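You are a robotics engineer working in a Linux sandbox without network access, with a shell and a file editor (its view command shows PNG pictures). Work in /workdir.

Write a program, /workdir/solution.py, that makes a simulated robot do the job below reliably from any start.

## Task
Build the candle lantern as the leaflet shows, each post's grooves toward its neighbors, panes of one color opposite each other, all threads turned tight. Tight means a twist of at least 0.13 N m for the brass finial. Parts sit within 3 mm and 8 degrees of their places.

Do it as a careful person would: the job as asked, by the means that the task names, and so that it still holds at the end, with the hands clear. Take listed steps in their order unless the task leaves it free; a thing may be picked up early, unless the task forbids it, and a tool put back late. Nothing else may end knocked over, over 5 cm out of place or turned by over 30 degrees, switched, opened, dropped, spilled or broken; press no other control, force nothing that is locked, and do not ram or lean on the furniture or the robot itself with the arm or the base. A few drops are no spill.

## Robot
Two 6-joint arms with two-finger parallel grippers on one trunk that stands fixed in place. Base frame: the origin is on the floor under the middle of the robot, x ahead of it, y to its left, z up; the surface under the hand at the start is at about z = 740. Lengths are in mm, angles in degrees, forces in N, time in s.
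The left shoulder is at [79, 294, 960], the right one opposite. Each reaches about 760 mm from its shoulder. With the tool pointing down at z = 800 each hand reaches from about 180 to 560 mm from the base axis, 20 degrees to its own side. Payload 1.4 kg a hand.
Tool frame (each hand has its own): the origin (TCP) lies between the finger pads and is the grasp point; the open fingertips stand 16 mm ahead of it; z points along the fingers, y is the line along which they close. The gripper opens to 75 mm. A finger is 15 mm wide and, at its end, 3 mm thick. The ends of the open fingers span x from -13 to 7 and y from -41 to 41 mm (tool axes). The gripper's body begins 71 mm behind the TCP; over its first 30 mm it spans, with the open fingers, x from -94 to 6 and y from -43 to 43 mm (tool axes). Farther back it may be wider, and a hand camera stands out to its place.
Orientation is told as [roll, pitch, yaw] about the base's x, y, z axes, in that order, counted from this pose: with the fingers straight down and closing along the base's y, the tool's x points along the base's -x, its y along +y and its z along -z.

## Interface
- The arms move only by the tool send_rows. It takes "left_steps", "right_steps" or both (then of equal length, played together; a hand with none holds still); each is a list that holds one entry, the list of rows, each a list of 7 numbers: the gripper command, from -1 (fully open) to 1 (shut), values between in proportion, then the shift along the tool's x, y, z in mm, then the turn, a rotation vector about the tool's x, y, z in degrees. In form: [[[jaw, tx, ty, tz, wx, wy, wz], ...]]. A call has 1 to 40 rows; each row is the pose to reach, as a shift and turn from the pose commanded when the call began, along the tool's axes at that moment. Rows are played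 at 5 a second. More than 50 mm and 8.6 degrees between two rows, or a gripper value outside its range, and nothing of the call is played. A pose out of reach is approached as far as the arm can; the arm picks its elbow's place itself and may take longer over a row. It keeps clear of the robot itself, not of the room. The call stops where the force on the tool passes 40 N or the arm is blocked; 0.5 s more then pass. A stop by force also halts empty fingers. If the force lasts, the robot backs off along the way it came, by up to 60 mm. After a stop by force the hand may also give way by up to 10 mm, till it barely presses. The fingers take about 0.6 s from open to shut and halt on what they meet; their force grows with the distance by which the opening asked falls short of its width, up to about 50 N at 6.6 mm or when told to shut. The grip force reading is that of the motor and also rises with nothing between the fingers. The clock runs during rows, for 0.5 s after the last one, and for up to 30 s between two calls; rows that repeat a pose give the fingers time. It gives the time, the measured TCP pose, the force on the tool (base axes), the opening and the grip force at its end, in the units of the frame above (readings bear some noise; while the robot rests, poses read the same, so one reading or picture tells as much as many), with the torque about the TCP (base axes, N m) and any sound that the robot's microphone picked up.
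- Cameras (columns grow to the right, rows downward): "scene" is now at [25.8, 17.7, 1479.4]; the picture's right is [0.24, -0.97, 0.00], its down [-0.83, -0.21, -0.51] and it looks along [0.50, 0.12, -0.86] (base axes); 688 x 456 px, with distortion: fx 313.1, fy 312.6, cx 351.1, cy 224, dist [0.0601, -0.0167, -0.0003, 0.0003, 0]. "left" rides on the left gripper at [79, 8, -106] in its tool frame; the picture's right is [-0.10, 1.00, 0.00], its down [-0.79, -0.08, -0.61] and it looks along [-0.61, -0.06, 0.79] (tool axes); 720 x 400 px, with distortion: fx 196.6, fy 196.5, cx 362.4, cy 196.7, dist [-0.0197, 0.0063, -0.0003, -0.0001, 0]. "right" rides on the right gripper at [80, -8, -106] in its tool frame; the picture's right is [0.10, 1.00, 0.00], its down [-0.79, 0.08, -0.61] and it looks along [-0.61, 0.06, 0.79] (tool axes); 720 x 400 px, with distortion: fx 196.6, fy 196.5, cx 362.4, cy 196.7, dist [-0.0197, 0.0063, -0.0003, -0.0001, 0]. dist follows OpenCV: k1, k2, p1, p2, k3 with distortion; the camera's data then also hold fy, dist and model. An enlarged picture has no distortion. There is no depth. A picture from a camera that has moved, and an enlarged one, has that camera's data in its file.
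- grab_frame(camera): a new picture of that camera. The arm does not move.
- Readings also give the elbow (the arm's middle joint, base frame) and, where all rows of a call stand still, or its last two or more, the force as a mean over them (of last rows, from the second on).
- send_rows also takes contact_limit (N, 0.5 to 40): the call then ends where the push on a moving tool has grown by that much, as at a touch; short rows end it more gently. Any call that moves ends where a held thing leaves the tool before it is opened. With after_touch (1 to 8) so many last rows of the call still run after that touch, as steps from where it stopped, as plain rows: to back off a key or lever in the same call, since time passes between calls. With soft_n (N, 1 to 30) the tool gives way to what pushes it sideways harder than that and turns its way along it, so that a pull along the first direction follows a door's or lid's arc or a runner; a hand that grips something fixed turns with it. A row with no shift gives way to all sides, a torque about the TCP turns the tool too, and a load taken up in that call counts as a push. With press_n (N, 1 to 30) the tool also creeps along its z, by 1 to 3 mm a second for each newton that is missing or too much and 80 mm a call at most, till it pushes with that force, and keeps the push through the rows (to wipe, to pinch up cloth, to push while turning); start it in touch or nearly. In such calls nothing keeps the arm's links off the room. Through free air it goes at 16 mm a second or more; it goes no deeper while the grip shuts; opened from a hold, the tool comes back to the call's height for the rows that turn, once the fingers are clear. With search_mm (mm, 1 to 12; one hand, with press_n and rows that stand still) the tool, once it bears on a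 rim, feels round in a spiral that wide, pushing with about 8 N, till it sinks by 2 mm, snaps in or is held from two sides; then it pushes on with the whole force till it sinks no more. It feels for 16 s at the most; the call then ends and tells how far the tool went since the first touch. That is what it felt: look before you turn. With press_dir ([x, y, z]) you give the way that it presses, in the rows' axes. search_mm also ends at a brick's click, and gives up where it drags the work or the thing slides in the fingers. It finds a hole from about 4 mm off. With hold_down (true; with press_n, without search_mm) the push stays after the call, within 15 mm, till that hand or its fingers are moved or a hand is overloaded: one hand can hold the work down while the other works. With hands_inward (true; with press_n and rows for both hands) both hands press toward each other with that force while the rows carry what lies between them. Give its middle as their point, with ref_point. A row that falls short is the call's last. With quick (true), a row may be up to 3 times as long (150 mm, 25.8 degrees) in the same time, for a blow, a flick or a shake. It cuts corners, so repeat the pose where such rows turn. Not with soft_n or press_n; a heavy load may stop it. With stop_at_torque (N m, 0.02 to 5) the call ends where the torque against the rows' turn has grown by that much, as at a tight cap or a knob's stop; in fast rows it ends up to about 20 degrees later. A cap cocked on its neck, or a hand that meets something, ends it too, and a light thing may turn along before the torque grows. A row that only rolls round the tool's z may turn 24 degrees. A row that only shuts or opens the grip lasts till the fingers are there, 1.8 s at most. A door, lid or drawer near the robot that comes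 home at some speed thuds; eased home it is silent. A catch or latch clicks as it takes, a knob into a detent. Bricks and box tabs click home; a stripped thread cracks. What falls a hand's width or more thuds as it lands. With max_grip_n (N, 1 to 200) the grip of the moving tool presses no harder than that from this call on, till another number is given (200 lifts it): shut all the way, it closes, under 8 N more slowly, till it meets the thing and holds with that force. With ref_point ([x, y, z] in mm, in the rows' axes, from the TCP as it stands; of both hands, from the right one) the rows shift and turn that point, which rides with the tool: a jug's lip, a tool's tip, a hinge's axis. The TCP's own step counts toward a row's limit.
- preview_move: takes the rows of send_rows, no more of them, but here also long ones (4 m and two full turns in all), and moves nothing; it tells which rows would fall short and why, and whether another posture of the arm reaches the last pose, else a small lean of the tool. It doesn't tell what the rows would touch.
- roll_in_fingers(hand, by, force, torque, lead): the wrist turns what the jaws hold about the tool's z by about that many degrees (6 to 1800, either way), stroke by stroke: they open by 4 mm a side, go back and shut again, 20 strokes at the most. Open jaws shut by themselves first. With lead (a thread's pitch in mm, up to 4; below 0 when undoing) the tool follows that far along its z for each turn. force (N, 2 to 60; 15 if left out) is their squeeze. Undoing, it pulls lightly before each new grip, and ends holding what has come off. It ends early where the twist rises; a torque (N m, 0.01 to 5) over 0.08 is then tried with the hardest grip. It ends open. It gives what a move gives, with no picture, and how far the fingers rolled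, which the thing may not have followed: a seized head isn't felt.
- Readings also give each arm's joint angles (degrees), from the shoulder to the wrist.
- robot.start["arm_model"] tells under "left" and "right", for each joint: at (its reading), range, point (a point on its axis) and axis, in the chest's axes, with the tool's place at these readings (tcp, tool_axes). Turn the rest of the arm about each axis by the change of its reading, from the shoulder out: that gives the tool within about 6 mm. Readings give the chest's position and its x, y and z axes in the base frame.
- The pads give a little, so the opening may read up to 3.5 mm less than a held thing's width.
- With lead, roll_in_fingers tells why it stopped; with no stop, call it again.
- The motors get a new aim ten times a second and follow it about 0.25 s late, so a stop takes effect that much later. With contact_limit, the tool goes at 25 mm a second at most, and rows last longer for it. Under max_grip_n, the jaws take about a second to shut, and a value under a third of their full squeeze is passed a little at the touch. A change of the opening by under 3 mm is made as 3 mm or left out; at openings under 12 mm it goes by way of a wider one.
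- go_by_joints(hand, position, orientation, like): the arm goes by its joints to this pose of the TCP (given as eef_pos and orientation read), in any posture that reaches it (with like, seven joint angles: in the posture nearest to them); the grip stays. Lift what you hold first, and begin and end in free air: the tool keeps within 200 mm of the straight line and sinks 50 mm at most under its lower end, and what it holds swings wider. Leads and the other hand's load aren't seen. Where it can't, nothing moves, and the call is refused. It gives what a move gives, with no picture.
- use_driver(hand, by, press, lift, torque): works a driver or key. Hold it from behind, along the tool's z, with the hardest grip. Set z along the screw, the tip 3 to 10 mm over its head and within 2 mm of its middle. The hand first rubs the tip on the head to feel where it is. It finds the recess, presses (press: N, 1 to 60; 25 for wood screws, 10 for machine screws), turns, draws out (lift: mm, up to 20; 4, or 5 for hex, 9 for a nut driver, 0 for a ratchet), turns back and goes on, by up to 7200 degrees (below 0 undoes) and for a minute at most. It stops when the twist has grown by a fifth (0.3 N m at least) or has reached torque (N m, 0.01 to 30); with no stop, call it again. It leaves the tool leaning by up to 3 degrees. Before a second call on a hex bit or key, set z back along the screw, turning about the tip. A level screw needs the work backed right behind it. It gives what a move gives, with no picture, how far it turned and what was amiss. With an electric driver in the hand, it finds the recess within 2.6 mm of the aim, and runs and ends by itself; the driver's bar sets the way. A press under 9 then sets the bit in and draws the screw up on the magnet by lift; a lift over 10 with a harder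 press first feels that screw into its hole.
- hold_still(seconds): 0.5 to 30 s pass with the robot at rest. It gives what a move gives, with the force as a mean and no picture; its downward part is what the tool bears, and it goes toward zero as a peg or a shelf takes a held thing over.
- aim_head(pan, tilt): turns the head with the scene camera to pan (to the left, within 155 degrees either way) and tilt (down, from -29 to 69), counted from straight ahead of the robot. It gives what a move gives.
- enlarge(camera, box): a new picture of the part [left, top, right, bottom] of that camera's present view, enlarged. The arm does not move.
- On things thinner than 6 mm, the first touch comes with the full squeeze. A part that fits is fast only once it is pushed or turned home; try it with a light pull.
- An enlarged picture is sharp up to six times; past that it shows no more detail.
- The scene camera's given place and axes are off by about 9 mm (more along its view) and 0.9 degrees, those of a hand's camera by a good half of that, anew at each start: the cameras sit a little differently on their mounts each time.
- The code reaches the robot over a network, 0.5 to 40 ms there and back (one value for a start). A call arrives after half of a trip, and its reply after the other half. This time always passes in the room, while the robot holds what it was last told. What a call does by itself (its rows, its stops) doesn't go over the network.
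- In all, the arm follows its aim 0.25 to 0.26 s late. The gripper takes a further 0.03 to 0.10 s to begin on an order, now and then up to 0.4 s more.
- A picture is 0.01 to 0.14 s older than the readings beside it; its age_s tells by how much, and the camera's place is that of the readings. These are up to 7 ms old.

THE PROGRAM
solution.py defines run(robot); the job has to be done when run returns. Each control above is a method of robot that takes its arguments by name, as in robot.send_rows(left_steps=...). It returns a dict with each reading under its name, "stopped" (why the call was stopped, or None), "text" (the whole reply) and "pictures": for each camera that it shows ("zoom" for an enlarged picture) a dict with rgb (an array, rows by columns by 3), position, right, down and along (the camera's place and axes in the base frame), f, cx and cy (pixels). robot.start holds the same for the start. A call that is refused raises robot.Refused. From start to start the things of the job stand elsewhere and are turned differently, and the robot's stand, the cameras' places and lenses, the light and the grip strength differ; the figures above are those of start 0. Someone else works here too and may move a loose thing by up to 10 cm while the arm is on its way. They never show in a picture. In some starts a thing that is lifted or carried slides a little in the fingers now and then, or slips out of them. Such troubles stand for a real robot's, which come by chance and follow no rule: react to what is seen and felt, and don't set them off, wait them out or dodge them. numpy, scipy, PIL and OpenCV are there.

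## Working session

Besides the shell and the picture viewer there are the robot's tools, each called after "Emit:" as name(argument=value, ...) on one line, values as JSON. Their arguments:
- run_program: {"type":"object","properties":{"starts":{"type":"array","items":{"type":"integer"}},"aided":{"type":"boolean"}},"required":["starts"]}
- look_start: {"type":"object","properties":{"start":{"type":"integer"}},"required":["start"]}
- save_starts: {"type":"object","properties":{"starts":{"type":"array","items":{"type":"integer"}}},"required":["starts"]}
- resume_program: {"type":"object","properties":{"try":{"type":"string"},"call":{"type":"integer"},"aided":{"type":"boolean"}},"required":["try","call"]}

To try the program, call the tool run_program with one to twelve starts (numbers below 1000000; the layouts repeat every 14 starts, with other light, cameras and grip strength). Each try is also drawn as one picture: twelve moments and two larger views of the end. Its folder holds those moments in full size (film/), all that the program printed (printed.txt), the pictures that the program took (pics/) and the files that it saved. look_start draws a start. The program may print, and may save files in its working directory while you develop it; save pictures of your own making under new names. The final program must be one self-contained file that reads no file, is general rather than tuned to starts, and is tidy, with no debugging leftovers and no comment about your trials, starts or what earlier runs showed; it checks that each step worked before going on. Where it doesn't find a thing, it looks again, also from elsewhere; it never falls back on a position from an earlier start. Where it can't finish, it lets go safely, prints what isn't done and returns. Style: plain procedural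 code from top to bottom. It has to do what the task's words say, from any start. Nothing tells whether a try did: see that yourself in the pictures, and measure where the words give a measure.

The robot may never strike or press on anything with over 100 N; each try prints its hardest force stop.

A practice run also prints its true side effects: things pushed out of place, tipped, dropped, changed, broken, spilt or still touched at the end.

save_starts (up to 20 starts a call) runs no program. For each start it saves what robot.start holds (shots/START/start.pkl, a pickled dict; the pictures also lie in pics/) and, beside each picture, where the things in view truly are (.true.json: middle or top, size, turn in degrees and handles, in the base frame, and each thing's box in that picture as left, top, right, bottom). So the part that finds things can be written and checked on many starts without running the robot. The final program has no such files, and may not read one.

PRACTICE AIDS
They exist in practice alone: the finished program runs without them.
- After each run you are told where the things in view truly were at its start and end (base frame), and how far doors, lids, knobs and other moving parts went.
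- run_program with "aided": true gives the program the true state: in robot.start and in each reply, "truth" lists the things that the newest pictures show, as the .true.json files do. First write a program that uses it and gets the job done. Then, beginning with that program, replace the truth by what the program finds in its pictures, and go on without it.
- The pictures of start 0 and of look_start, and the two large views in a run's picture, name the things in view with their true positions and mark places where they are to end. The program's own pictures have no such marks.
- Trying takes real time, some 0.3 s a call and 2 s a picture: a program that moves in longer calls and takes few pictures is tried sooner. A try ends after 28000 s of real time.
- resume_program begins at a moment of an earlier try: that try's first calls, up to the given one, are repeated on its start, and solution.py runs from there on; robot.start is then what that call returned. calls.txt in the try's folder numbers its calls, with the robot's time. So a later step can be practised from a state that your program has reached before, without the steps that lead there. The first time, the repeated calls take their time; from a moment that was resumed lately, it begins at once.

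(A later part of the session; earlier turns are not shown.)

```bash
cd /workdir/src; cat p3_move.py p4_see.py
```

```text
# ---------------------------------------------------------------- moving

def command(name, **arguments):
    try:
        reply = getattr(world.robot, name)(**arguments)
    except world.robot.Refused as refusal:
        raise Trouble('the robot refused: %s' % refusal)
    if 'clock' in reply:
        world.reply = reply
        note_readings()
    return reply


def read_pose(hand):
    axes = Rotation.from_euler('xyz', world.reply[hand + '_orientation'], degrees=True).as_matrix()
    return pose(world.reply[hand + '_eef_pos'], axes @ FINGERS_DOWN)


def note_readings():
    for hand, arm in world.arms.items():
        joints = solve_joints(hand, read_pose(hand))
        if np.isnan(joints).any():
            joints = np.delete(world.reply[hand + '_joint angles'], 2)
        arm.readings, arm.joints = joints, true_joints(hand, joints, arm.errors)
        arm.opening = world.reply[hand + '_grip_width']
        arm.force = np.array(world.reply[hand + '_force'])
        arm.body.local = tool_at(hand, arm.joints)
        arm.body.shape = hand_shape(SIDE[hand], round(max(arm.opening, 0)))


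def hand_pose(hand):
    return world.arms[hand].body.local


def aim_of(hand):
    """The true pose that the arm was last told to take."""
    arm = world.arms[hand]
    readings = solve_joints(hand, arm.aim)
    return hand_pose(hand) if np.isnan(readings).any() else tool_at(hand, true_joints(hand, readings, arm.errors))


def load_of(hand):
    return next((b for b in things() if b.parent is world.arms[hand].grip), None)


def astray(hand, aim):
    miss = to_six(inverse(aim) @ read_pose(hand))
    return length(miss[:3]) > 10 or length(miss[3:]) > 8


def play(hand, joints, **options):
    """Sends the arm through these true joint angles. Gives the reason if it was stopped."""
    arm = world.arms[hand]
    if np.isnan(joints).any():
        raise Trouble('a pose is out of reach')
    poses = chain(hand, joints - deviation(hand, joints, arm.errors))[0]
    for first in range(0, len(poses), 40):
        part = poses[first:first + 40]
        rows = [[arm.jaw] + row for row in to_six(inverse(arm.aim) @ part).tolist()]
        stopped = command('send_rows', **{hand + '_steps': [rows]}, **options)['stopped']
        if not stopped and astray(hand, part[-1]):
            rest()
            stopped = 'it fell short' if astray(hand, part[-1]) else None
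        if stopped:
            note_stop(hand, part, stopped)
            return stopped
        arm.aim = part[-1]
    return None


def note_stop(hand, poses, reason):
    """After a stop the commanded pose is the measured one; after a touch that was asked for, it lies on the rows' line."""
    arm = world.arms[hand]
    ends = np.concatenate([arm.aim[None], poses])
    arm.aim, arm.rests = read_pose(hand), 1
    if 'as was asked' in reason:
        line = np.concatenate([ends[:1]] + [between(a, b, .3) for a, b in zip(ends, ends[1:])])[:, :3, 3]
        arm.aim[:3, 3] = line[length(line - arm.aim[:3, 3]).argmin()]


def settle(hand):
    """Lets the arm come to rest. Rows count from the commanded pose, which is not told: the readings refine it."""
    arm = world.arms[hand]
    rest()
    arm.rests = min(arm.rests + 1, 12)
    gain = np.repeat((max(1 / arm.rests, .6), 1 / arm.rests), 3)
    arm.aim = arm.aim @ from_six(gain * to_six(inverse(arm.aim) @ read_pose(hand)))


def glide(hand, T, step=20., **options):
    """Moves the tool along a straight line."""
    return play(hand, joints_for(hand, between(aim_of(hand), T, step)), **options)


def set_jaws(hand, opening, rows=1, **options):
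    arm = world.arms[hand]
    arm.jaw = float(np.clip(1 - 2 * opening / 75, -1, 1))
    command('send_rows', **{hand + '_steps': [[[arm.jaw, 0, 0, 0, 0, 0, 0]] * rows]}, **options)


def rest(seconds=.5):
    command('hold_still', seconds=seconds)


def as_read(hand, joints):
    """Points on the hand and the middles of the arm's balls, where the robot itself takes them to be."""
    T, points = chain(hand, joints - deviation(hand, joints, world.arms[hand].errors))
    return apply(T, hand_shape(SIDE[hand], 60).skin[::11]), along_links(points)[..., 7:, :]


def surroundings(hand, ignore=(), postures=None):
    """Points on all that this arm must keep clear of. The other arm counts as it stands, or in these postures."""
    other, ball = OTHER[hand], skin_of(prism(circle(BALL, count=6), -BALL / 2, BALL / 2), 30)
    points = [skin_points(standing_but(ignore))]
    middles = [(0, 0, z) for z in range(750, 1450, 50)] + [shoulder(h) - z * UP for h in SIDE for z in (0, 50, 100)]
    guarded = [NOWHERE[None, :3, 3]]
    for joints in [world.arms[other].joints] if postures is None else postures:
        move = tool_at(other, joints) @ inverse(hand_pose(other))
        points.append(apply(move, skin_points(family(world.arms[other].body))))
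        middles += list(arm_balls(other, joints))
        skin, links = as_read(other, joints)
        guarded += [skin, (links[:, None] + ball).reshape(-1, 3)]
    points = np.vstack(points + [(np.array(middles)[:, None] + ball).reshape(-1, 3)])
    return Record(points=points, tree=cKDTree(points), guarded=cKDTree(np.vstack(guarded)))


def stack_faces(faces):
    most = max(len(f) for f in faces)
    return np.array([f[np.arange(most) % len(f)] for f in faces])


def bulk(solids):
    corners = np.vstack(solids)
    return Record(faces=stack_faces([faces_of(s) for s in solids]), corners=corners, low=corners.min(0), high=corners.max(0))


def hand_bulk(hand, opening):
    return bulk(hand_shape(SIDE[hand], round(opening)).solids)


def loaded_bulk(hand):
    arm = world.arms[hand]
    loads = [apply(inverse(hand_pose(hand)) @ where(b), b.shape.box) for b in family(arm.body)[1:]]
    return bulk(arm.body.shape.solids + loads)


def guard_gap(hand, joints, around):
    """How far the arm is from the zones round the pedestal and the other arm, which the robot will not enter."""
    skin, links = as_read(hand, joints)
    gaps = [(np.abs(skin) - PEDESTAL).max(-1).min(-1)]
    gaps += [around.guarded.query(p, distance_upper_bound=reach + 25)[0].min(-1) - reach for p, reach in ((skin, 54), (links, 54 + BALL))]
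    return np.min(gaps, 0)


def clearance(hand, joints, mover, around, most=30.):
    """For each set of joint angles, the gap between the arm and the table or the points around, up to most."""
    T = tool_at(hand, joints)
    height = apply(T, mover.corners)[..., 2].min(-1) - TABLE
    gaps = np.minimum(np.minimum(height + 3, 3 * height - 2), most)
    gaps = np.minimum(gaps, around.tree.query(arm_balls(hand, joints)[:, 8:], distance_upper_bound=BALL + most)[0].min(-1) - BALL)
    gaps = np.minimum(gaps, 3 * guard_gap(hand, joints, around))
    middles = apply(T, [(mover.low + mover.high) / 2])[:, 0]
    for i, near in enumerate(around.tree.query_ball_point(middles, length(mover.high - mover.low) / 2 + most)):
        points = apply(inverse(T[i]), around.points[near])
        points = points[((points > mover.low - most) & (points < mover.high + most)).all(-1)]
        if len(points):
            gaps[i] = min(gaps[i], (mover.faces[..., :3] @ points.T + mover.faces[..., 3:]).max(1).min())
    return gaps


def sweep(hand, joints):
    """The places of the tool, the camera side of the hand and the elbow: their travel measures a move."""
    T, points = chain(hand, joints)
    return np.concatenate([apply(T, [(0, 0, 0), (90, 0, -110), (-90, 0, -60)]), points[..., 1:2, :]], -2)


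def joint_steps(hand, start, end, step, turn=7.5):
    fine = start + (end - start) * np.linspace(0, 1, 13)[:, None]
    T = chain(hand, fine)[0]
    count = 12 * max(length(np.diff(sweep(hand, fine), axis=0)).max() / step,
                     length(to_six(inverse(T[:-1]) @ T[1:])[:, 3:]).max() / turn, 1e-3)
    count = int(np.ceil(count))
    return start + (end - start) * (np.arange(1, count + 1) / count)[:, None]


def find_route(hand, goal, margin):
    """Joint angles to pass through on a free way to the goal, or None."""
    start = world.arms[hand].joints
    mover, around = loaded_bulk(hand), surroundings(hand)
    ends = np.array([start, goal])
    end_gaps, end_sweeps = clearance(hand, ends, mover, around, margin), sweep(hand, ends)

    def free(joints):
        away = length(sweep(hand, joints)[:, None] - end_sweeps).max(-1)
        need = np.minimum((np.maximum(end_gaps, -1) - 2 + .15 * away).min(-1), margin)
        return clearance(hand, joints, mover, around, margin) >= need - 1e-6

    def passable(a, b):
        steps = joint_steps(hand, a, b, 14.)
        return all(free(steps[k::4]).all() for k in range(min(4, len(steps))))

    if passable(start, goal):
        return [goal]
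    for spread in (12, 25, 40):
        share = np.clip(world.random.uniform(-.3, 1.3, (90, 1)), 0, 1)
        vias = start + (goal - start) * share + world.random.normal((0, -1, 0, 0, 0, 0), .7, (90, 6)) * spread
        vias = np.vstack([vias, *joints_for(hand, raised(tool_at(hand, ends), spread * np.array([[1], [3]])))])
        vias = vias[slack(hand, vias) > 2]
        nodes = np.vstack([ends, vias[free(vias)]])
        places = sweep(hand, nodes)
        cost = length(places[:, None] - places).max(-1) + np.abs(nodes[:, None] - nodes).max(-1) + 20
        cost[0, 1] = cost[1, 0] = np.inf
        checked = set()
        for _ in range(60):
            distance, before = dijkstra(cost, indices=1, return_predecessors=True)
            if np.isinf(distance[0]):
                break
            way = [0]
            while way[-1] != 1:
                way.append(before[way[-1]])
            for a, b in zip(way, way[1:]):
                if (a, b) not in checked and not passable(nodes[a], nodes[b]):
                    cost[a, b] = cost[b, a] = np.inf
                    break
                checked.add((a, b))
            else:
                return nodes[way[1:]]
    return None


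def forget_drift(hand):
    """Drops the correction that the last look made to the arm's pose: it holds only near there."""
    arm = world.arms[hand]
    arm.errors = arm_errors(hand, arm.errors.values)
    note_readings()


def try_travel(hand, goal, margin):
    """Takes the arm to these joint angles, round all that is known. Gives whether it got there."""
    arm = world.arms[hand]
    for _ in range(2):
        forget_drift(hand)
        route = None if np.isnan(goal).any() else find_route(hand, goal, margin)
        if route is None:
            return False
        ends, step = [arm.joints] + list(route), 30. if load_of(hand) else 45.
        stopped = play(hand, np.vstack([joint_steps(hand, a, b, step) for a, b in zip(ends, ends[1:])]))
        check_hold(hand)
        if not stopped:
            return True
        if stopped != 'it fell short' or length(arm.force) > 10:
            raise Trouble('the %s arm was stopped: %s' % (hand, stopped))
    return False


def travel(hand, goal):
    if not (try_travel(hand, goal, 22) or try_travel(hand, goal, 12)):
        raise Trouble('no free way for the %s arm' % hand)


def park(hand):
    """Swings the arm aside, out of the way and out of the scene camera's view."""
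    goal = joints_for(hand, tool(shoulder(hand) + (20, 270 * SIDE[hand], 90), 85 * SIDE[hand], 30))
    if np.abs(goal - world.arms[hand].joints).max() > 10:
        travel(hand, goal)


def park_both():
    """Parks the empty hand first; one that is boxed in has its turn after the other."""
    first, second = sorted(SIDE, key=lambda hand: load_of(hand) is not None)
    try:
        park(first)
    except Trouble:
        park(second)
        park(first)
    park(second)


def begin(robot):
    world.robot, world.reply = robot, robot.start
    world.bodies.clear()
    for camera, picture in robot.start['pictures'].items():
        world.lenses[camera] = Record(size=np.array(picture['rgb'].shape[1::-1]), f=picture['f'],
                                      centre=np.array([picture['cx'], picture['cy']]), k1=picture.get('dist', [0])[0],
                                      table=np.array([210., 205., 185.]))
    for hand in SIDE:
        body = add_body(hand + ' hand', 'hand', read_pose(hand))
        mount = inverse(read_pose(hand)) @ camera_pose(robot.start['pictures'][hand])
        add_body(hand, 'camera', mount, body)
        world.arms[hand] = Record(body=body, grip=add_body(hand + ' grip', 'grip', pose(), body), mount=mount,
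                                  aim=read_pose(hand), rests=1, jaw=-1., calibrated=False, goal=None, tries=0,
                                  errors=arm_errors(hand, ERROR_MEAN))
    note_readings()


# ---------------------------------------------------------------- pictures

def camera_pose(picture):
    u, _, v = np.linalg.svd(np.column_stack([picture['right'], picture['down'], picture['along']]))
    return pose(picture['position'], u @ v)


def window(camera, points, pad):
    """The middle and half size of the part of a camera's view that holds these points."""
    lens = world.lenses[camera]
    seen = apply(inverse(where(world.bodies[camera])), points)
    slope = np.clip(seen[:, :2] / np.maximum(seen[:, 2:], 1), -2.2, 2.2)
    pixels = np.clip(slope * (1 + lens.k1 * (slope ** 2).sum(1, keepdims=True)) * lens.f + lens.centre, 0, lens.size)
    half = np.clip(np.ptp(pixels, axis=0) / 2 + pad, lens.size / 12, lens.size / 2)
    return np.clip((pixels.min(0) + pixels.max(0)) / 2, half, lens.size - half), half


def enlarged(camera, middle, half):
    box = np.concatenate([np.maximum(middle - half, 0), np.minimum(middle + half, world.lenses[camera].size)])
    return command('enlarge', camera=camera, box=box.tolist())['pictures']['zoom']


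def snap(camera, points, pad=12.):
    """An enlarged picture of these points."""
    return as_picture(camera, enlarged(camera, *window(camera, points, pad)))


def mosaic(camera, points):
    """A picture of these points that is joined from four enlarged ones."""
    middle, half = window(camera, points, 0)
    tiles = [enlarged(camera, middle + corner * half / 2, half / 2 + 6) for corner in CORNERS]
    f = np.mean([tile['f'] for tile in tiles])
    low = np.min([-np.array([t['cx'], t['cy']]) * f / t['f'] for t in tiles], 0)
    high = np.max([(np.array(t['rgb'].shape[1::-1]) - (t['cx'], t['cy'])) * f / t['f'] for t in tiles], 0)
    size = (high - low).astype(int)
    rgb = np.zeros((size[1], size[0], 3), np.float32)
    for tile in tiles:
        scale = f / tile['f']
        shift = np.array([[scale, 0, -tile['cx'] * scale - low[0]], [0, scale, -tile['cy'] * scale - low[1]]])
        part = cv2.warpAffine(tile['rgb'].astype(np.float32), shift, size, borderValue=(-1e4,) * 3)
        both = (part[..., 1] > 30) & (rgb[..., 1] > 30)
        gain = np.median(rgb[both] / (part[both] + 1e-3)) if both.any() else 1
        rgb = np.where(rgb > 0, rgb, np.maximum(part * gain, 0))
    return as_picture(camera, dict(rgb=rgb, f=f, cx=-low[0], cy=-low[1]))


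def as_picture(camera, data):
    return Record(camera=world.bodies[camera], rgb=data['rgb'], f=data['f'], centre=np.array([data['cx'], data['cy']]),
                  smooth=cv2.GaussianBlur(data['rgb'].astype(np.float32), (0, 0), .7), size=np.array(data['rgb'].shape[1::-1]),
                  maps={})


def corners_of(bodies):
    return np.vstack([apply(where(b), b.shape.box) for b in bodies])


def project(picture, seen):
    return seen[..., :2] / np.maximum(seen[..., 2:], 1.) * picture.f + picture.centre


def inside(picture, seen, border=3):
    pixels = project(picture, seen)
    return (seen[..., 2] > 25) & ((pixels > border) & (pixels < picture.size - 1 - border)).all(-1)


def solids_in(picture):
    """The faces of all solids that may hide something in this picture, in the camera's frame, and their colours."""
    back, solids = inverse(where(picture.camera)), [(np.array([[0, 0, 1., 1e6]]), 'grey')]
    for body in world.bodies.values():
        if body.shape and found(body):
            T = back @ where(body)
            seen = apply(T, body.shape.box)
            pixels = project(picture, seen)
            if (seen[:, 2] > 0).any() and (pixels.max(0) > 0).all() and (pixels.min(0) < picture.size).all():
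                solids += [(f @ inverse(T), 'grey' if body.kind == 'leaflet' else body.shape.colour) for f in body.shape.faces]
    ball = faces_of(prism(circle(BALL, count=6), -BALL, BALL))
    for hand, arm in world.arms.items():
        if hand != picture.camera.name:
            solids += [(ball @ pose(-middle), 'grey') for middle in apply(back, arm_balls(hand, arm.joints))]
    faces, colours = zip(*solids)
    return stack_faces(faces).astype(np.float32), np.array(colours)


def blockers(picture):
    return solids_in(picture)[0]


def entering(faces, seen):
    """For each point in the camera's frame and each solid, after what share of its way the line of sight enters that."""
    slope = faces[..., :3] @ seen.T.astype(np.float32)
    slope[np.abs(slope) < 1e-6] = 1e-6
    cross = -(faces[..., 3:] + .3) / slope
    enter, leave = np.where(slope < 0, cross, -np.inf).max(1), np.where(slope > 0, cross, np.inf).min(1)
    return np.where((enter < leave) & (enter > .1), enter, np.inf).T


def unhidden(faces, seen):
    """Which points, given in the camera's frame, have a free line of sight."""
    return entering(faces, seen).min(-1) >= 1


def outline(form, eye, spacing):
    """Points on the edges and silhouettes of a shape as seen from eye, and their directions."""
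    stride, lines = max(int(spacing), 1), []
    for x, y, low, high, radius in form.tubes:
        toward = np.arctan2(eye[1] - y, eye[0] - x)
        aside = np.arccos(min(radius / np.hypot(eye[0] - x, eye[1] - y), 1))
        for angle in (toward - aside, toward + aside):
            lines.append(prism([(x + radius * np.cos(angle), y + radius * np.sin(angle))], low, high))
    for height, radius in form.balls:
        across = np.linalg.svd([eye - height * UP])[2][1:]
        points = circle(radius, count=20) @ across + height * UP
        lines += list(zip(points, np.roll(points, 1, 0)))
    points, ways = line_points(lines, stride)
    return np.vstack([form.points[stride // 2::stride], points]), np.vstack([form.ways[stride // 2::stride], ways])


def edges_in(picture, body, faces, pixels=7.):
    """The visible edge points of a body in the camera's frame, and the normals of the edges in the picture."""
    T = inverse(where(picture.camera)) @ where(body)
    spacing = min(pixels * length(apply(T, [body.shape.middle])[0]) / picture.f, body.shape.radius / 8)
    points, ways = outline(body.shape, inverse(T)[:3, 3], spacing)
    seen, ways = apply(T, points), ways @ T[:3, :3].T
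    shown = inside(picture, seen)
    seen, ways = seen[shown], ways[shown]
    along = project(picture, seen + .1 * ways) - project(picture, seen)
    shown = unhidden(faces, seen) & (length(along) > .015 * picture.f / length(seen))
    return seen[shown], (along[shown] / length(along[shown])[:, None])[:, ::-1] * (-1, 1)


def nearest_edges(picture, pixels, normals, spread):
    """How far along each normal the likeliest edge of the picture lies, and how clear it is (0 to 1)."""
    reach = int(np.ceil(2.5 * spread)) + 1
    steps = np.arange(-reach - 1, reach + 2)
    profile = 0
    for shift in range(-2, 3):
        grid = ((pixels + shift * normals[:, ::-1] * (1, -1))[:, None] + steps[:, None] * normals[:, None]).astype(np.float32)
        profile = profile + cv2.remap(picture.smooth, grid[..., 0], grid[..., 1], cv2.INTER_LINEAR, borderMode=cv2.BORDER_REPLICATE) / 5
    slope = length(profile[:, 2:] - profile[:, :-2]) / 2
    contrast = slope[:, 1:-1] / (cv2.blur(profile.mean(2), (9, 1), borderType=cv2.BORDER_REPLICATE)[:, 2:-2] + 25)
    peak = (slope[:, 1:-1] >= slope[:, :-2]) & (slope[:, 1:-1] > slope[:, 2:]) & (contrast > .012)
    score = peak * np.sqrt(np.minimum(contrast, .15)) * np.exp(-.5 * (steps[2:-2] / spread) ** 2)
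    i, j = np.arange(len(pixels)), score.argmax(1)
    a, b, c = slope[i, j], slope[i, j + 1], slope[i, j + 2]
    offset = steps[j + 2] + np.clip(.5 * (a - c) / np.minimum(a - 2 * b + c, -1e-6), -1, 1)
    return offset, peak[i, j] * np.minimum(contrast[i, j] / .06, 1)


def fit(pictures, bodies, freedom, spreads=(4, 3, 2, 1.5, 1.2)):
    """Moves the bodies named in freedom until the edges of the given bodies lie on those in the pictures.

    freedom holds, for each name, how far that body may be off along and about its own axes. Gives for each body the
    share of its edge points that fit and their number, and the covariance of the moves.
    """
    free = [world.bodies[name] for name in freedom]
    scale = np.concatenate([np.asarray(f, float) for f in freedom.values()])
    origins, moves = [b.local for b in free], np.zeros(len(scale))
    for spread in spreads:
        slopes, offsets, weights, owners = [np.zeros((0, len(scale)))], [[]], [[]], [[]]
        for picture in pictures:
            faces, back = blockers(picture), inverse(where(picture.camera))
            for index, body in enumerate(bodies):
                seen, normals = edges_in(picture, body, faces)
                if len(seen) == 0:
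                    continue
                offset, weight = nearest_edges(picture, project(picture, seen), normals, spread)
                pull = np.column_stack([normals, -(normals * seen[:, :2]).sum(1) / seen[:, 2]]) * picture.f / seen[:, 2:]
                slope = np.zeros((len(seen), len(free), 6))
                for k, mover in enumerate(free):
                    sign = any(b is mover for b in lineage(body)) - any(b is mover for b in lineage(picture.camera))
                    if sign:
                        T = back @ where(mover)
                        slope[:, k] = sign * np.hstack([pull @ T[:3, :3], np.radians(np.cross(seen - T[:3, 3], pull) @ T[:3, :3])])
                slopes.append(slope.reshape(len(seen), -1) * scale)
                offsets.append(offset)
                weights.append(weight)
                owners.append(np.full(len(seen), index))
        slopes, offsets, weights, owners = map(np.concatenate, (slopes, offsets, weights, owners))
        step = np.zeros(len(scale))
        for _ in range(5):
            trust = weights / (1 + (2 * (slopes @ step - offsets) / spread) ** 2) / max(spread, 2) ** 2
            knowledge = slopes.T @ (trust[:, None] * slopes) + np.eye(len(scale))
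            step = np.linalg.solve(knowledge, slopes.T @ (trust * offsets) - moves)
        moves += step
        for body, origin, six in zip(free, origins, (moves * scale).reshape(-1, 6)):
            body.local = origin @ from_six(six)
    good = (np.abs(slopes @ step - offsets) < 1) & (weights > 0)
    count = {b.name: int((owners == i).sum()) for i, b in enumerate(bodies)}
    share = {b.name: good[owners == i].sum() / max(count[b.name], 1) for i, b in enumerate(bodies)}
    return Record(share=share, count=count, overall=good.sum() / max(len(good), 1),
                  covariance=np.linalg.inv(knowledge) * np.outer(scale, scale))


# Colours beside the table's, as the logarithms of brightness, red over green and green over blue: mean and spread.
COLOURS = {'walnut': ((-.9, .26, .21), (.33, .09, .09)), 'pine': ((-.4, .14, .26), (.25, .055, .085)),
           'brass': ((-.8, .25, .85), (.7, .2, .2)), 'pink': ((-.48, .39, -.1), (.35, .16, .1)),
           'teal': ((-.6, -.55, .06), (.4, .25, .1)), 'ivory': ((-.05, .01, .03), (.25, .04, .06)),
           'table': ((-.08, 0, .01), (.17, .03, .04))}


def lookup(picture, image, seen, *layer):
    x, y = np.moveaxis(np.clip(project(picture, seen).round(), 0, picture.size - 1).astype(int), -1, 0)
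    return image[(*layer, y, x)]


def sector(picture, seen, ahead):
    """The layer of an edge map for edges that run from the points seen toward those ahead."""
    return np.round((bearing(project(picture, ahead) - project(picture, seen)) + 90) / 22.5).astype(int) % 8


def table_depth(picture, pixels):
    """The points of the table's plane that these pixels show, in the camera's frame."""
    T, rays = where(picture.camera), np.column_stack([(pixels - picture.centre) / picture.f, np.ones(len(pixels))])
    return rays * (T[2, 3] - TABLE) / np.maximum(-rays @ T[2, :3], .2)[:, None]


def table_colour(picture):
    """The colour of the bare table in a picture, or in the camera's last one that showed enough of it."""
    lens, T = world.lenses[picture.camera.name], where(picture.camera)
    seen = table_depth(picture, world.random.uniform(0, picture.size - 1, (1500, 2)))
    points = apply(T, seen)
    seen = seen[(room_on_table(points) > 15) & (points[:, 2] < TABLE + 1)]
    colours = lookup(picture, picture.smooth, seen[unhidden(blockers(picture), seen)])
    if len(colours) > 60:
        lens.table = np.median(colours[colours.sum(1) >= np.percentile(colours.sum(1), 40)], 0)
    return lens.table


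def room_on_table(points):
    """How far inside the table's edges these points lie."""
    return -(points[..., :2] @ world.table[:, :2].T + world.table[:, 2]).max(-1)


def colour_map(picture, colour):
    """For each pixel, from 0 to 1, how like this colour it is."""
    if 'features' not in picture.maps:
        red, green, blue = np.moveaxis(np.log((picture.smooth + 8) / (table_colour(picture).astype(np.float32) + 8)), -1, 0)
        picture.maps['features'] = (red + green + blue) / 3, red - green, np.minimum(green - blue, .9)
    if colour not in picture.maps:
        square = sum(((f - mean) / spread) ** 2 for f, mean, spread in zip(picture.maps['features'], *COLOURS[colour]))
        picture.maps[colour] = cv2.GaussianBlur(1 / (1 + (square / 4) ** 3), (0, 0), 1.)
    return picture.maps[colour]


def edge_map(picture, blur):
    """For eight directions and each pixel, from 0 to 255, how near an edge with that normal is."""
    if blur not in picture.maps:
        xx = xy = yy = 0
        for channel in cv2.split(picture.smooth):
            gx, gy = cv2.Sobel(np.log(channel + 25), -1, 1, 0) / 8, cv2.Sobel(np.log(channel + 25), -1, 0, 1) / 8
            xx, xy, yy = xx + gx * gx, xy + gx * gy, yy + gy * gy
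        layers = []
        for angle in np.arange(8, dtype=np.float32) * np.pi / 8:
            across = np.abs(xx * np.cos(angle) ** 2 + xy * np.sin(2 * angle) + yy * np.sin(angle) ** 2)
            layer = np.clip((np.sqrt(across) - 1.5 * np.sqrt(np.abs(xx + yy - across)) - .004) / .035, 0, 1)
            layer = cv2.dilate((255 * layer).astype(np.uint8), np.ones((2 * int(blur / 2) + 1,) * 2))
            layers.append(cv2.GaussianBlur(layer, (0, 0), blur / 2 + .3))
        picture.maps[blur] = np.array(layers)
    return picture.maps[blur]


def thin(points, count):
    return points[world.random.permutation(len(points))[:count]]


def template(picture, bodies, count=250):
    """What shows of the bodies, in the camera's frame: edge points with normals, and points of each colour."""
    faces, back = blockers(picture), inverse(where(picture.camera))
    edges = thin(np.vstack([np.hstack(edges_in(picture, b, faces)) for b in bodies]), count)
    ways = np.column_stack([edges[:, 4], -edges[:, 3], np.zeros(len(edges))])
    paint = {}
    for body in bodies:
        seen = apply(back @ where(body), thin(body.shape.paint, 400) * (.92, .92, 1))
        seen = seen[inside(picture, seen)]
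        on_top = apply(back @ where(body), body.shape.box)[:, 2].min()
        front = seen * np.minimum(1, max(on_top, 30) / seen[:, 2:]) if len(bodies) == 1 else seen * (1 - 4 / length(seen))[:, None]
        paint.setdefault(body.shape.colour, []).append(seen[unhidden(faces, front)])
    paint = {colour: thin(np.vstack(points), count // 2) for colour, points in paint.items()}
    return Record(edges=edges[:, :3], ways=ways, paint={c: p for c, p in paint.items() if len(p) > 5})


def match(picture, marks, moves, blur, vacant=None):
    """How well a template fits the picture's colours and its edges after each of these moves."""
    def counts(seen):
        return inside(picture, seen, 0) * (1 if vacant is None else lookup(picture, vacant, seen))

    colour, edge = np.zeros(len(moves)), np.zeros(len(moves))
    for name, points in marks.paint.items():
        seen = apply(moves, points)
        colour += (lookup(picture, colour_map(picture, name), seen) * counts(seen)).mean(-1) / len(marks.paint)
    if blur and len(marks.edges):
        seen = apply(moves, marks.edges)
        layer = sector(picture, seen, apply(moves, marks.edges + marks.ways))
        edge = (lookup(picture, edge_map(picture, blur), seen, layer) * counts(seen)).mean(-1) / 255
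    return colour, edge


def search(pictures, bodies, mover, spread, rounds=4, count=600):
    """Tries random moves of mover and keeps the one after which the bodies fit the pictures best."""
    views = [(p, template(p, bodies), inverse(where(p.camera)) @ where(mover)) for p in pictures]
    middle, spread = np.zeros(6), np.asarray(spread, float)
    width = spread.copy()
    for blur in [6] * (rounds - 2) + [2, 2]:
        sixes = np.vstack([np.zeros(6), middle, middle + world.random.normal(0, 1, (count, 6)) * width])
        score = -.004 * ((sixes / (spread + 1e-9)) ** 2).sum(1)
        for picture, marks, T in views:
            moves = inverse(from_six(sixes)) if mover is picture.camera else T @ from_six(sixes) @ inverse(T)
            score += sum(match(picture, marks, moves, blur)) / len(views)
        best = sixes[np.argsort(-score)[:12]]
        middle, width = best[0], .7 * best.std(0) + .1 * width
    mover.local = mover.local @ from_six(middle)
    return score.max()


def on_table(shift, turn, lift=1e-3, lean=1e-3):
    return np.array([shift, shift, lift, lean, lean, turn])
```

```bash
cd /workdir/src; cat p5_find.py p6_cal.py
```

```text
# ---------------------------------------------------------------- finding things

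WORK_AREA = np.stack(np.meshgrid(np.arange(150., 900, 6), np.arange(-560., 620, 6), TABLE), -1).reshape(-1, 3)
SYMMETRY = {'leaflet': 120, 'base': 90, 'frame': 90, 'holder': 180, 'rack': 360}
LOOSE = ['rack', 'holder', 'base', 'frame', 'leaflet', 'cup', 'candle'] + ['finial %d' % i for i in range(4)]


def lay_out_model():
    """Enters all things of the job; they stay nowhere until they are found."""
    for name in LOOSE:
        add_body(name, name.split()[0], NOWHERE)
    for i in range(4):
        add_body('post %d' % i, 'post', PEG_SEATS[i], world.bodies['holder'])
        add_body('pane %d' % i, PANES[i // 2], SLOT_SEATS[i], world.bodies['rack'])


def distance_to_arms(points):
    return np.min([length(points[..., :2] - shoulder(hand)[:2]) for hand in SIDE], 0)


def floor_points(ignore=()):
    """A search tree of the points of the table that things other than these stand over."""
    return cKDTree(skin_points(standing_but([b for root in ignore for b in family(root)]))[:, :2])


def pattern(root):
    """Coloured points and upper edges of a body and its load, in its own frame, and points just beside it."""
    paint, edges, skin = {}, [], []
    for body in family(root):
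        T, form = inverse(where(root)) @ where(body), body.shape
        upper = form.paint[form.paint[:, 2] >= form.paint[:, 2].max() / 2]
        paint.setdefault(form.colour, []).append(apply(T, upper * (.9, .9, 1)))
        level = (form.points[:, 2] >= upper[:, 2].min()) & (np.abs(form.ways[:, 2]) < .1)
        edges.append(np.hstack([apply(T, form.points[level]), form.ways[level] @ T[:3, :3].T]))
        skin.append(apply(T, form.skin))
    edges = thin(np.vstack(edges), 80)
    beside = world.random.uniform(-1, 1, (2000, 3)) * (root.shape.box[0] + (16, 16, 0))
    beside = thin(beside[cKDTree(np.vstack(skin)).query(beside)[0] > 9], 50)
    return Record(edges=edges[:, :3], ways=edges[:, 3:], beside=beside,
                  paint={colour: thin(np.vstack(points), 50) for colour, points in paint.items()})


def vacant_pixels(picture, root):
    """The part of a picture that no other known thing covers."""
    vacant, back = np.ones(picture.size[::-1], np.uint8), inverse(where(picture.camera))
    for body in things():
        if found(body) and lineage(body)[-1] is not root:
            for solid in body.shape.solids:
                seen = apply(back @ where(body), solid)
                if seen[:, 2].min() > 25:
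                    cv2.fillConvexPoly(vacant, cv2.convexHull(project(picture, seen).astype(np.int32)), 0)
    return cv2.erode(vacant, np.ones((5, 5)))


def likely_places(picture, root, count):
    """The poses on the table at which a body fits the picture best."""
    marks, back, vacant = pattern(root), inverse(where(picture.camera)), vacant_pixels(picture, root)
    own = colour_map(picture, root.shape.colour) * vacant
    others = [b for b in things() if b is not root and b.parent is None and found(b)]
    places = WORK_AREA[(distance_to_arms(WORK_AREA) < 740 + .4 * root.shape.radius) & (room_on_table(WORK_AREA) > -15)]
    places = places[inside(picture, apply(back, places), 0)]
    if others and len(places):
        taken = cKDTree(np.vstack([apply(where(b), b.shape.paint)[:, :2] for b in others]))
        places = places[taken.query(places[:, :2])[0] > min(root.shape.box[0, :2].min() - 6, 40)]
    if root.kind in SYMMETRY:
        colour, points = list(marks.paint.items())[-1]
        likeness = colour_map(picture, colour) * vacant
        shares = piecewise(lambda p: lookup(picture, likeness, apply(back, p[:, None] + points * (.7, .7, 1))).mean(-1), places, 2000)
        places = places[np.argsort(-shares)[:900]]

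    def score(T):
        spill = 0 if root.kind == 'candle' else lookup(picture, own, apply(back @ T, marks.beside)).mean(-1)
        return sum(match(picture, marks, back @ T, 6, vacant)) - .7 * spill

    yaws = np.arange(-150, -150 + SYMMETRY.get(root.kind, 1), 3 if root.kind == 'leaflet' else 9)
    poses = upright(places[:, None], yaws).reshape(-1, 4, 4)
    scores, best = piecewise(score, poses, 1000), []
    while len(best) < count and len(scores):
        best.append(poses[scores.argmax()])
        far = length(poses[:, :3, 3] - best[-1][:3, 3]) > max(root.shape.radius / 4, 20)
        poses, scores = poses[far], scores[far]
    return best


def tell_colour(pictures, pane):
    top = apply(where(pane), prism(circle(35) * (1, 0), 100, 112))
    pane.kind = max(PANES, key=lambda kind: sum(
        lookup(p, colour_map(p, SHAPES[kind].colour), apply(inverse(where(p.camera)), top)).sum() for p in pictures))
    pane.shape = SHAPES[pane.kind]


def face_grooves(pictures, post):
    """Turns a post of the model by quarters so that its grooves lie as in the pictures. Gives the turn."""
    start, shares = post.local, {}
    post.shape = POST_HEAD
    for yaw in (0, 90, 180, -90):
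        post.local = start @ upright(yaw=yaw)
        result = fit(pictures, [post], {post.name: on_table(.4, 1, .3)}, (2, 1.5))
        shares[yaw] = result.overall * (result.count[post.name] > 15) + .05 * (yaw == 0)
    yaw = max(shares, key=shares.get)
    post.shape, post.local = SHAPES['post'], start @ upright(yaw=yaw)
    return yaw


def stand_on_table(camera, root):
    """Slides a body along the line of sight until it stands upright on the table."""
    eye, point = spot(camera), apply(where(root), [root.shape.middle])[0]
    height = root.shape.middle[2]
    point = eye + (point - eye) * (TABLE + height - eye[2]) / (point[2] - eye[2])
    root.local = upright(point, yaw_of(where(root))) @ pose(-root.shape.middle)


def confirm(camera, root):
    """Fits a body on the table to a close picture. Gives that picture if the body truly is there."""
    bodies, big = family(root), root.kind in SYMMETRY
    picture = snap(camera, corners_of(bodies), 10)
    search([picture], bodies, root, (3, 3, 5, .6, .6, 3) if big else (3, 3, 0, 0, 0, 0), 5, 400)
    freedom = {root.name: on_table(8, 3, 8, 1) if big else on_table(4, 1e-3)}
    for pane in bodies[1:] if root.kind == 'rack' else ():
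        tell_colour([picture], pane)
        search([picture], [pane], pane, (1, .2, 0, 2.2, 0, .1), 3, 150)
        freedom[pane.name] = (1, .2, 1e-3, 1.5, .1, .2)
    fit([picture], bodies, freedom, (6, 4, 3, 2))
    for post in bodies[1:] if root.kind == 'holder' else ():
        face_grooves([picture], post)
    result = fit([picture], bodies, freedom, (2, 1.5, 1.2))
    colour = match(picture, template(picture, bodies), np.eye(4)[None], 0)[0][0]
    stand_on_table(picture.camera, root)
    picture.maps.clear()
    return picture if result.overall > .45 and colour > .4 and sum(result.count.values()) > 12 else None


def find(picture, root):
    """Looks for a body all over a picture. Gives a close picture of it, or None."""
    root.local, tries = NOWHERE, []
    for T in likely_places(picture, root, 4 if root.kind in SYMMETRY else 8):
        root.local = T
        tries.append((search([picture], family(root), root, (4, 4, 0, 0, 0, 4 * (root.kind in SYMMETRY)), 4, 200), root.local))
    for _, T in sorted(tries, key=lambda t: -t[0])[:3]:
        root.local = T
        close = confirm(picture.camera.name, root)
        if close:
            return close
    root.local = NOWHERE
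    return None


def overview():
    return mosaic('scene', prism(np.array([(200, -480), (200, 560), (800, -450), (800, 520)]), TABLE, TABLE + 120))


def note_table_outline(picture):
    """Finds the edges of the table, as far as they lie in the picture."""
    grid = np.stack(np.meshgrid(np.arange(120., 900, 5), np.arange(-620., 700, 5), TABLE), -1)[:, :, 0]
    seen = apply(inverse(where(picture.camera)), grid)
    top = (lookup(picture, colour_map(picture, 'table'), seen) > .4) & inside(picture, seen)
    _, labels, sizes, _ = cv2.connectedComponentsWithStats(cv2.morphologyEx(top.astype(np.uint8), cv2.MORPH_OPEN, np.ones((5, 5))))
    world.table = ConvexHull(grid[labels == 1 + sizes[1:, cv2.CC_STAT_AREA].argmax()][:, :2]).equations


def level_camera(pictures, roots):
    """Corrects the scene camera's pose so that these bodies stand flat on the table."""
    freedom = {'scene': np.repeat((10, 1), 3), **{root.name: on_table(20, 3) for root in roots}}
    fit(pictures, [b for root in roots for b in family(root) if root.kind != 'rack' or b is root], freedom, (8, 6, 4, 3, 2, 1.5, 1.2))


def first_survey():
    park_both()
    command('aim_head', pan=5, tilt=55)
    rest()
    half = world.lenses['scene'].size / 2
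    add_body('scene', 'camera', camera_pose(enlarged('scene', half, half)))
    lay_out_model()
    world.table = ConvexHull(rectangle(170, 400, 500, 50)).equations
    picture = overview()
    note_table_outline(picture)
    big = things('rack', 'holder', 'base', 'frame')
    close = [find(picture, root) for root in big]
    level_camera([p for p in close if p], [root for root in big if found(root)])
    for name in LOOSE[4:]:
        find(picture, world.bodies[name])


def in_view(hand, T, points):
    """For poses of the hand, which of the points its camera sees past the fingers."""
    seen = apply(inverse(T @ world.bodies[hand].local), points)
    x, y = np.moveaxis(seen[..., :2] / np.maximum(seen[..., 2:], 1), -1, 0)
    return (seen[..., 2] > 60) & (np.abs(x) < 1.2) & (y > -.92) & (y < -.12)


def in_sight(eyes, points, around, near=8.):
    """For each eye, which of the points it has a free line of sight to."""
    ways = eyes[..., None, :] - points
    steps = np.arange(near, 200, 6.)[:, None] / length(ways)[..., None, None]
    return around.tree.query(points[:, None] + ways[..., None, :] * steps, distance_upper_bound=7)[0].min(-1) > 6


def random_hand_poses(hand, low, high, count):
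    """Reachable poses with the tool in a box, and their joint angles."""
    position = world.random.uniform(low, high, (count, 3))
    yaw = bearing(position - shoulder(hand)) + world.random.uniform(-110, 110, count)
    T = tool(position, yaw, world.random.uniform(-10, 75, count)) @ pose(axes=about([1, 0, 0], world.random.normal(0, 14, count)))
    joints = joints_for(hand, T)
    reached = slack(hand, joints) > 5
    return T[reached], joints[reached]


def best_view(hand, points, weights):
    """The joint angles from which the hand's camera sees most of these points, and which of them it sees."""
    T, joints = random_hand_poses(hand, (200, 200 * SIDE[hand] - 380, 950), (680, 200 * SIDE[hand] + 380, 1120), 6000)
    eyes, around = (T @ world.bodies[hand].local)[:, :3, 3], surroundings(hand)
    shown = in_view(hand, T, points) & (length(points - eyes[:, None]) < 1.5 * (eyes[:, None, 2] - TABLE))
    best = thin(np.argsort(-(shown @ weights))[:150], 60)
    best = best[clearance(hand, joints[best], loaded_bulk(hand), around, 45) > 40]
    if len(best) == 0:
        raise Trouble('the %s hand has nowhere to look from' % hand)
    shown = shown[best] & in_sight(eyes[best], points, around)
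    return joints[best][(shown @ weights).argmax()], shown[(shown @ weights).argmax()]


def poses_facing(hand, point, count):
    """Reachable poses of the hand, well above the table, in which its camera faces a point, and their joint angles."""
    yaw = bearing(point - shoulder(hand)) + world.random.uniform(-130, 130, count)
    T = tool(np.zeros(3), yaw, world.random.uniform(-10, 85, count)) @ pose(axes=about(AHEAD, world.random.normal(0, 20, count)))
    seen = unit(world.random.uniform((-.9, -.75, 1), (.9, -.3, 1), (count, 1, 3))) * world.random.uniform(180, 460, (count, 1, 1))
    T = pose(point - apply(T @ world.bodies[hand].local, seen)[:, 0]) @ T
    joints = joints_for(hand, T)
    reached = (slack(hand, joints) > 5) & (T[:, 2, 3] > TABLE + 100)
    return T[reached], joints[reached]


def watch(hand, points, across, postures=None, ignore=()):
    """Brings this hand's camera to where it sees these points, looking along across if it can.

    It keeps clear of the other arm in these postures. Where it finds no such place, it stays where it is.
    """
    middle = points.mean(0)
    T, joints = poses_facing(hand, middle, 9000)
    eyes = (T @ world.bodies[hand].local)[:, :3, 3]
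    costs = 1 - np.abs(unit(middle - eyes) @ across) + np.abs(length(middle - eyes) - 230) / 400
    costs += np.maximum(20 - slack(hand, joints), 0) / 50 + 2 * (1 - in_view(hand, T, points).mean(-1))
    best = np.argsort(costs)[:900]
    costs[best] += 1.5 * (1 - in_sight(eyes[best], points, surroundings(hand, ignore, postures), 22).mean(-1))
    best = best[np.argsort(costs[best])]
    mover, around, tries = loaded_bulk(hand), surroundings(hand, postures=postures), 0
    for i in best:
        if tries < 4 and clearance(hand, joints[[i]], mover, around, 45)[0] > 40:
            tries += 1
            if try_travel(hand, joints[i], 30):
                settle(hand)
                return


# ---------------------------------------------------------------- calibration

def calibrated_camera(hand, readings, values):
    """The true pose of the hand's camera at these joint readings, if the arm's errors have these values."""
    errors = arm_errors(hand, values)
    return errors.root @ chain(hand, true_joints(hand, readings, errors))[0] @ world.arms[hand].mount @ errors.mount


def calibration_views(hand, marks, count):
    """Joint angles from which the marks are in view, chosen to tell most about the arm's errors."""
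    T, joints = random_hand_poses(hand, (200, 200 * SIDE[hand] - 350, 930), (620, 200 * SIDE[hand] + 350, 1120), 20000)
    shown = np.array([in_view(hand, T, corners_of([b])).all(-1) & (length(T[:, :3, 3] - spot(b)) < 430) for b in marks])
    joints = joints[np.argsort(-shown.sum(0).clip(0, 2), kind='stable')[:min(500, shown.any(0).sum())]]
    joints = joints[clearance(hand, joints, loaded_bulk(hand), surroundings(hand), 65) > 60]
    if len(joints) < count:
        raise Trouble('no views for calibrating the %s arm' % hand)
    back = inverse(calibrated_camera(hand, joints, ERROR_MEAN))
    slopes = np.stack([to_six(back @ calibrated_camera(hand, joints, ERROR_MEAN + e * 1e-3)) * 1e3 for e in np.diag(ERROR_SPREAD)], -1)
    slopes /= np.array([.5, .5, .5, .1, .1, .1])[:, None]
    gains = np.swapaxes(slopes, 1, 2) @ slopes
    known, chosen = np.eye(len(ERROR_MEAN)), []
    for _ in range(count):
        best = np.linalg.slogdet(known + gains)[1].argmax()
        known = known + gains[best]
        chosen.append(joints[best])
    ordered = [world.arms[hand].joints]
    while chosen:
        ordered.append(chosen.pop(np.abs(np.array(chosen) - ordered[-1]).max(1).argmin()))
    return ordered[1:]


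def solve_errors(hand, sightings):
    """Fits the arm's errors to the camera poses that were seen. Gives the sightings that agree with the result."""
    arm = world.arms[hand]
    readings, poses, weights = (np.array([getattr(s, key) for s in sightings]) for key in ('readings', 'pose', 'weight'))

    def misses(errors):
        return (weights @ to_six(inverse(poses) @ calibrated_camera(hand, readings, errors))[..., None])[..., 0]

    def misfit(errors):
        miss = misses(errors)
        return np.concatenate([(errors - ERROR_MEAN) / ERROR_SPREAD, (miss / (1 + (length(miss)[:, None] / 5) ** 2) ** .45).ravel()])

    arm.errors = arm_errors(hand, least_squares(misfit, arm.errors.values, x_scale=ERROR_SPREAD, max_nfev=20).x)
    world.bodies[hand].local = arm.mount @ arm.errors.mount
    note_readings()
    return [seen for seen, miss in zip(sightings, length(misses(arm.errors.values))) if miss < 6]


def weight_of(covariance, floor):
    return np.linalg.cholesky(np.linalg.inv(covariance + np.diag(np.repeat(floor, 3) ** 2))).T


def sight_marks(hand, picture, marks, rough):
    """Where the hand's camera truly is, told from the marks in its picture; None if they do not show well."""
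    arm, camera = world.arms[hand], world.bodies[hand]
    mount, best = camera.local, None
    for _ in range(4 if rough else 2):
        search([picture], marks, camera, np.repeat((9, 4), 3) if rough else np.repeat((2, 1), 3), 6 if rough else 3, 1000)
        result = fit([picture], marks, {hand: np.repeat((15, 3), 3)}, (6, 4, 3, 2, 2, 1.5, 1.2))
        if result.overall > (best.share if best else .6):
            best = Record(pose=where(camera), readings=arm.readings, share=result.overall,
                          weight=weight_of(result.covariance, (.35, .07)))
        camera.local = mount
        if best and best.share > .75:
            break
    return best


def calibrate(hand):
    """Learns the arm's errors from pictures of the large parts, taken in many postures."""
    sightings, agreeing = [], []
    for count in (9, 5, 5, 5):
        roots = [b for b in things('base', 'frame', 'holder') if found(b)]
        for joints in calibration_views(hand, roots, count):
            if not try_travel(hand, joints, 45):
                continue
            settle(hand)
            shown = [b for root in roots if in_view(hand, hand_pose(hand), corners_of([root])).mean() > .5 for b in family(root)]
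            rough = len(agreeing) < 4
            seen = shown and sight_marks(hand, snap(hand, corners_of(shown), 35 if rough else 20), shown, rough)
            if seen:
                sightings.append(seen)
                agreeing = solve_errors(hand, sightings)
        if len(agreeing) >= max(7, .7 * len(sightings)):
            world.arms[hand].calibrated = True
            park(hand)
            return
        resurvey()
    raise Trouble('the %s arm could not be calibrated' % hand)
```

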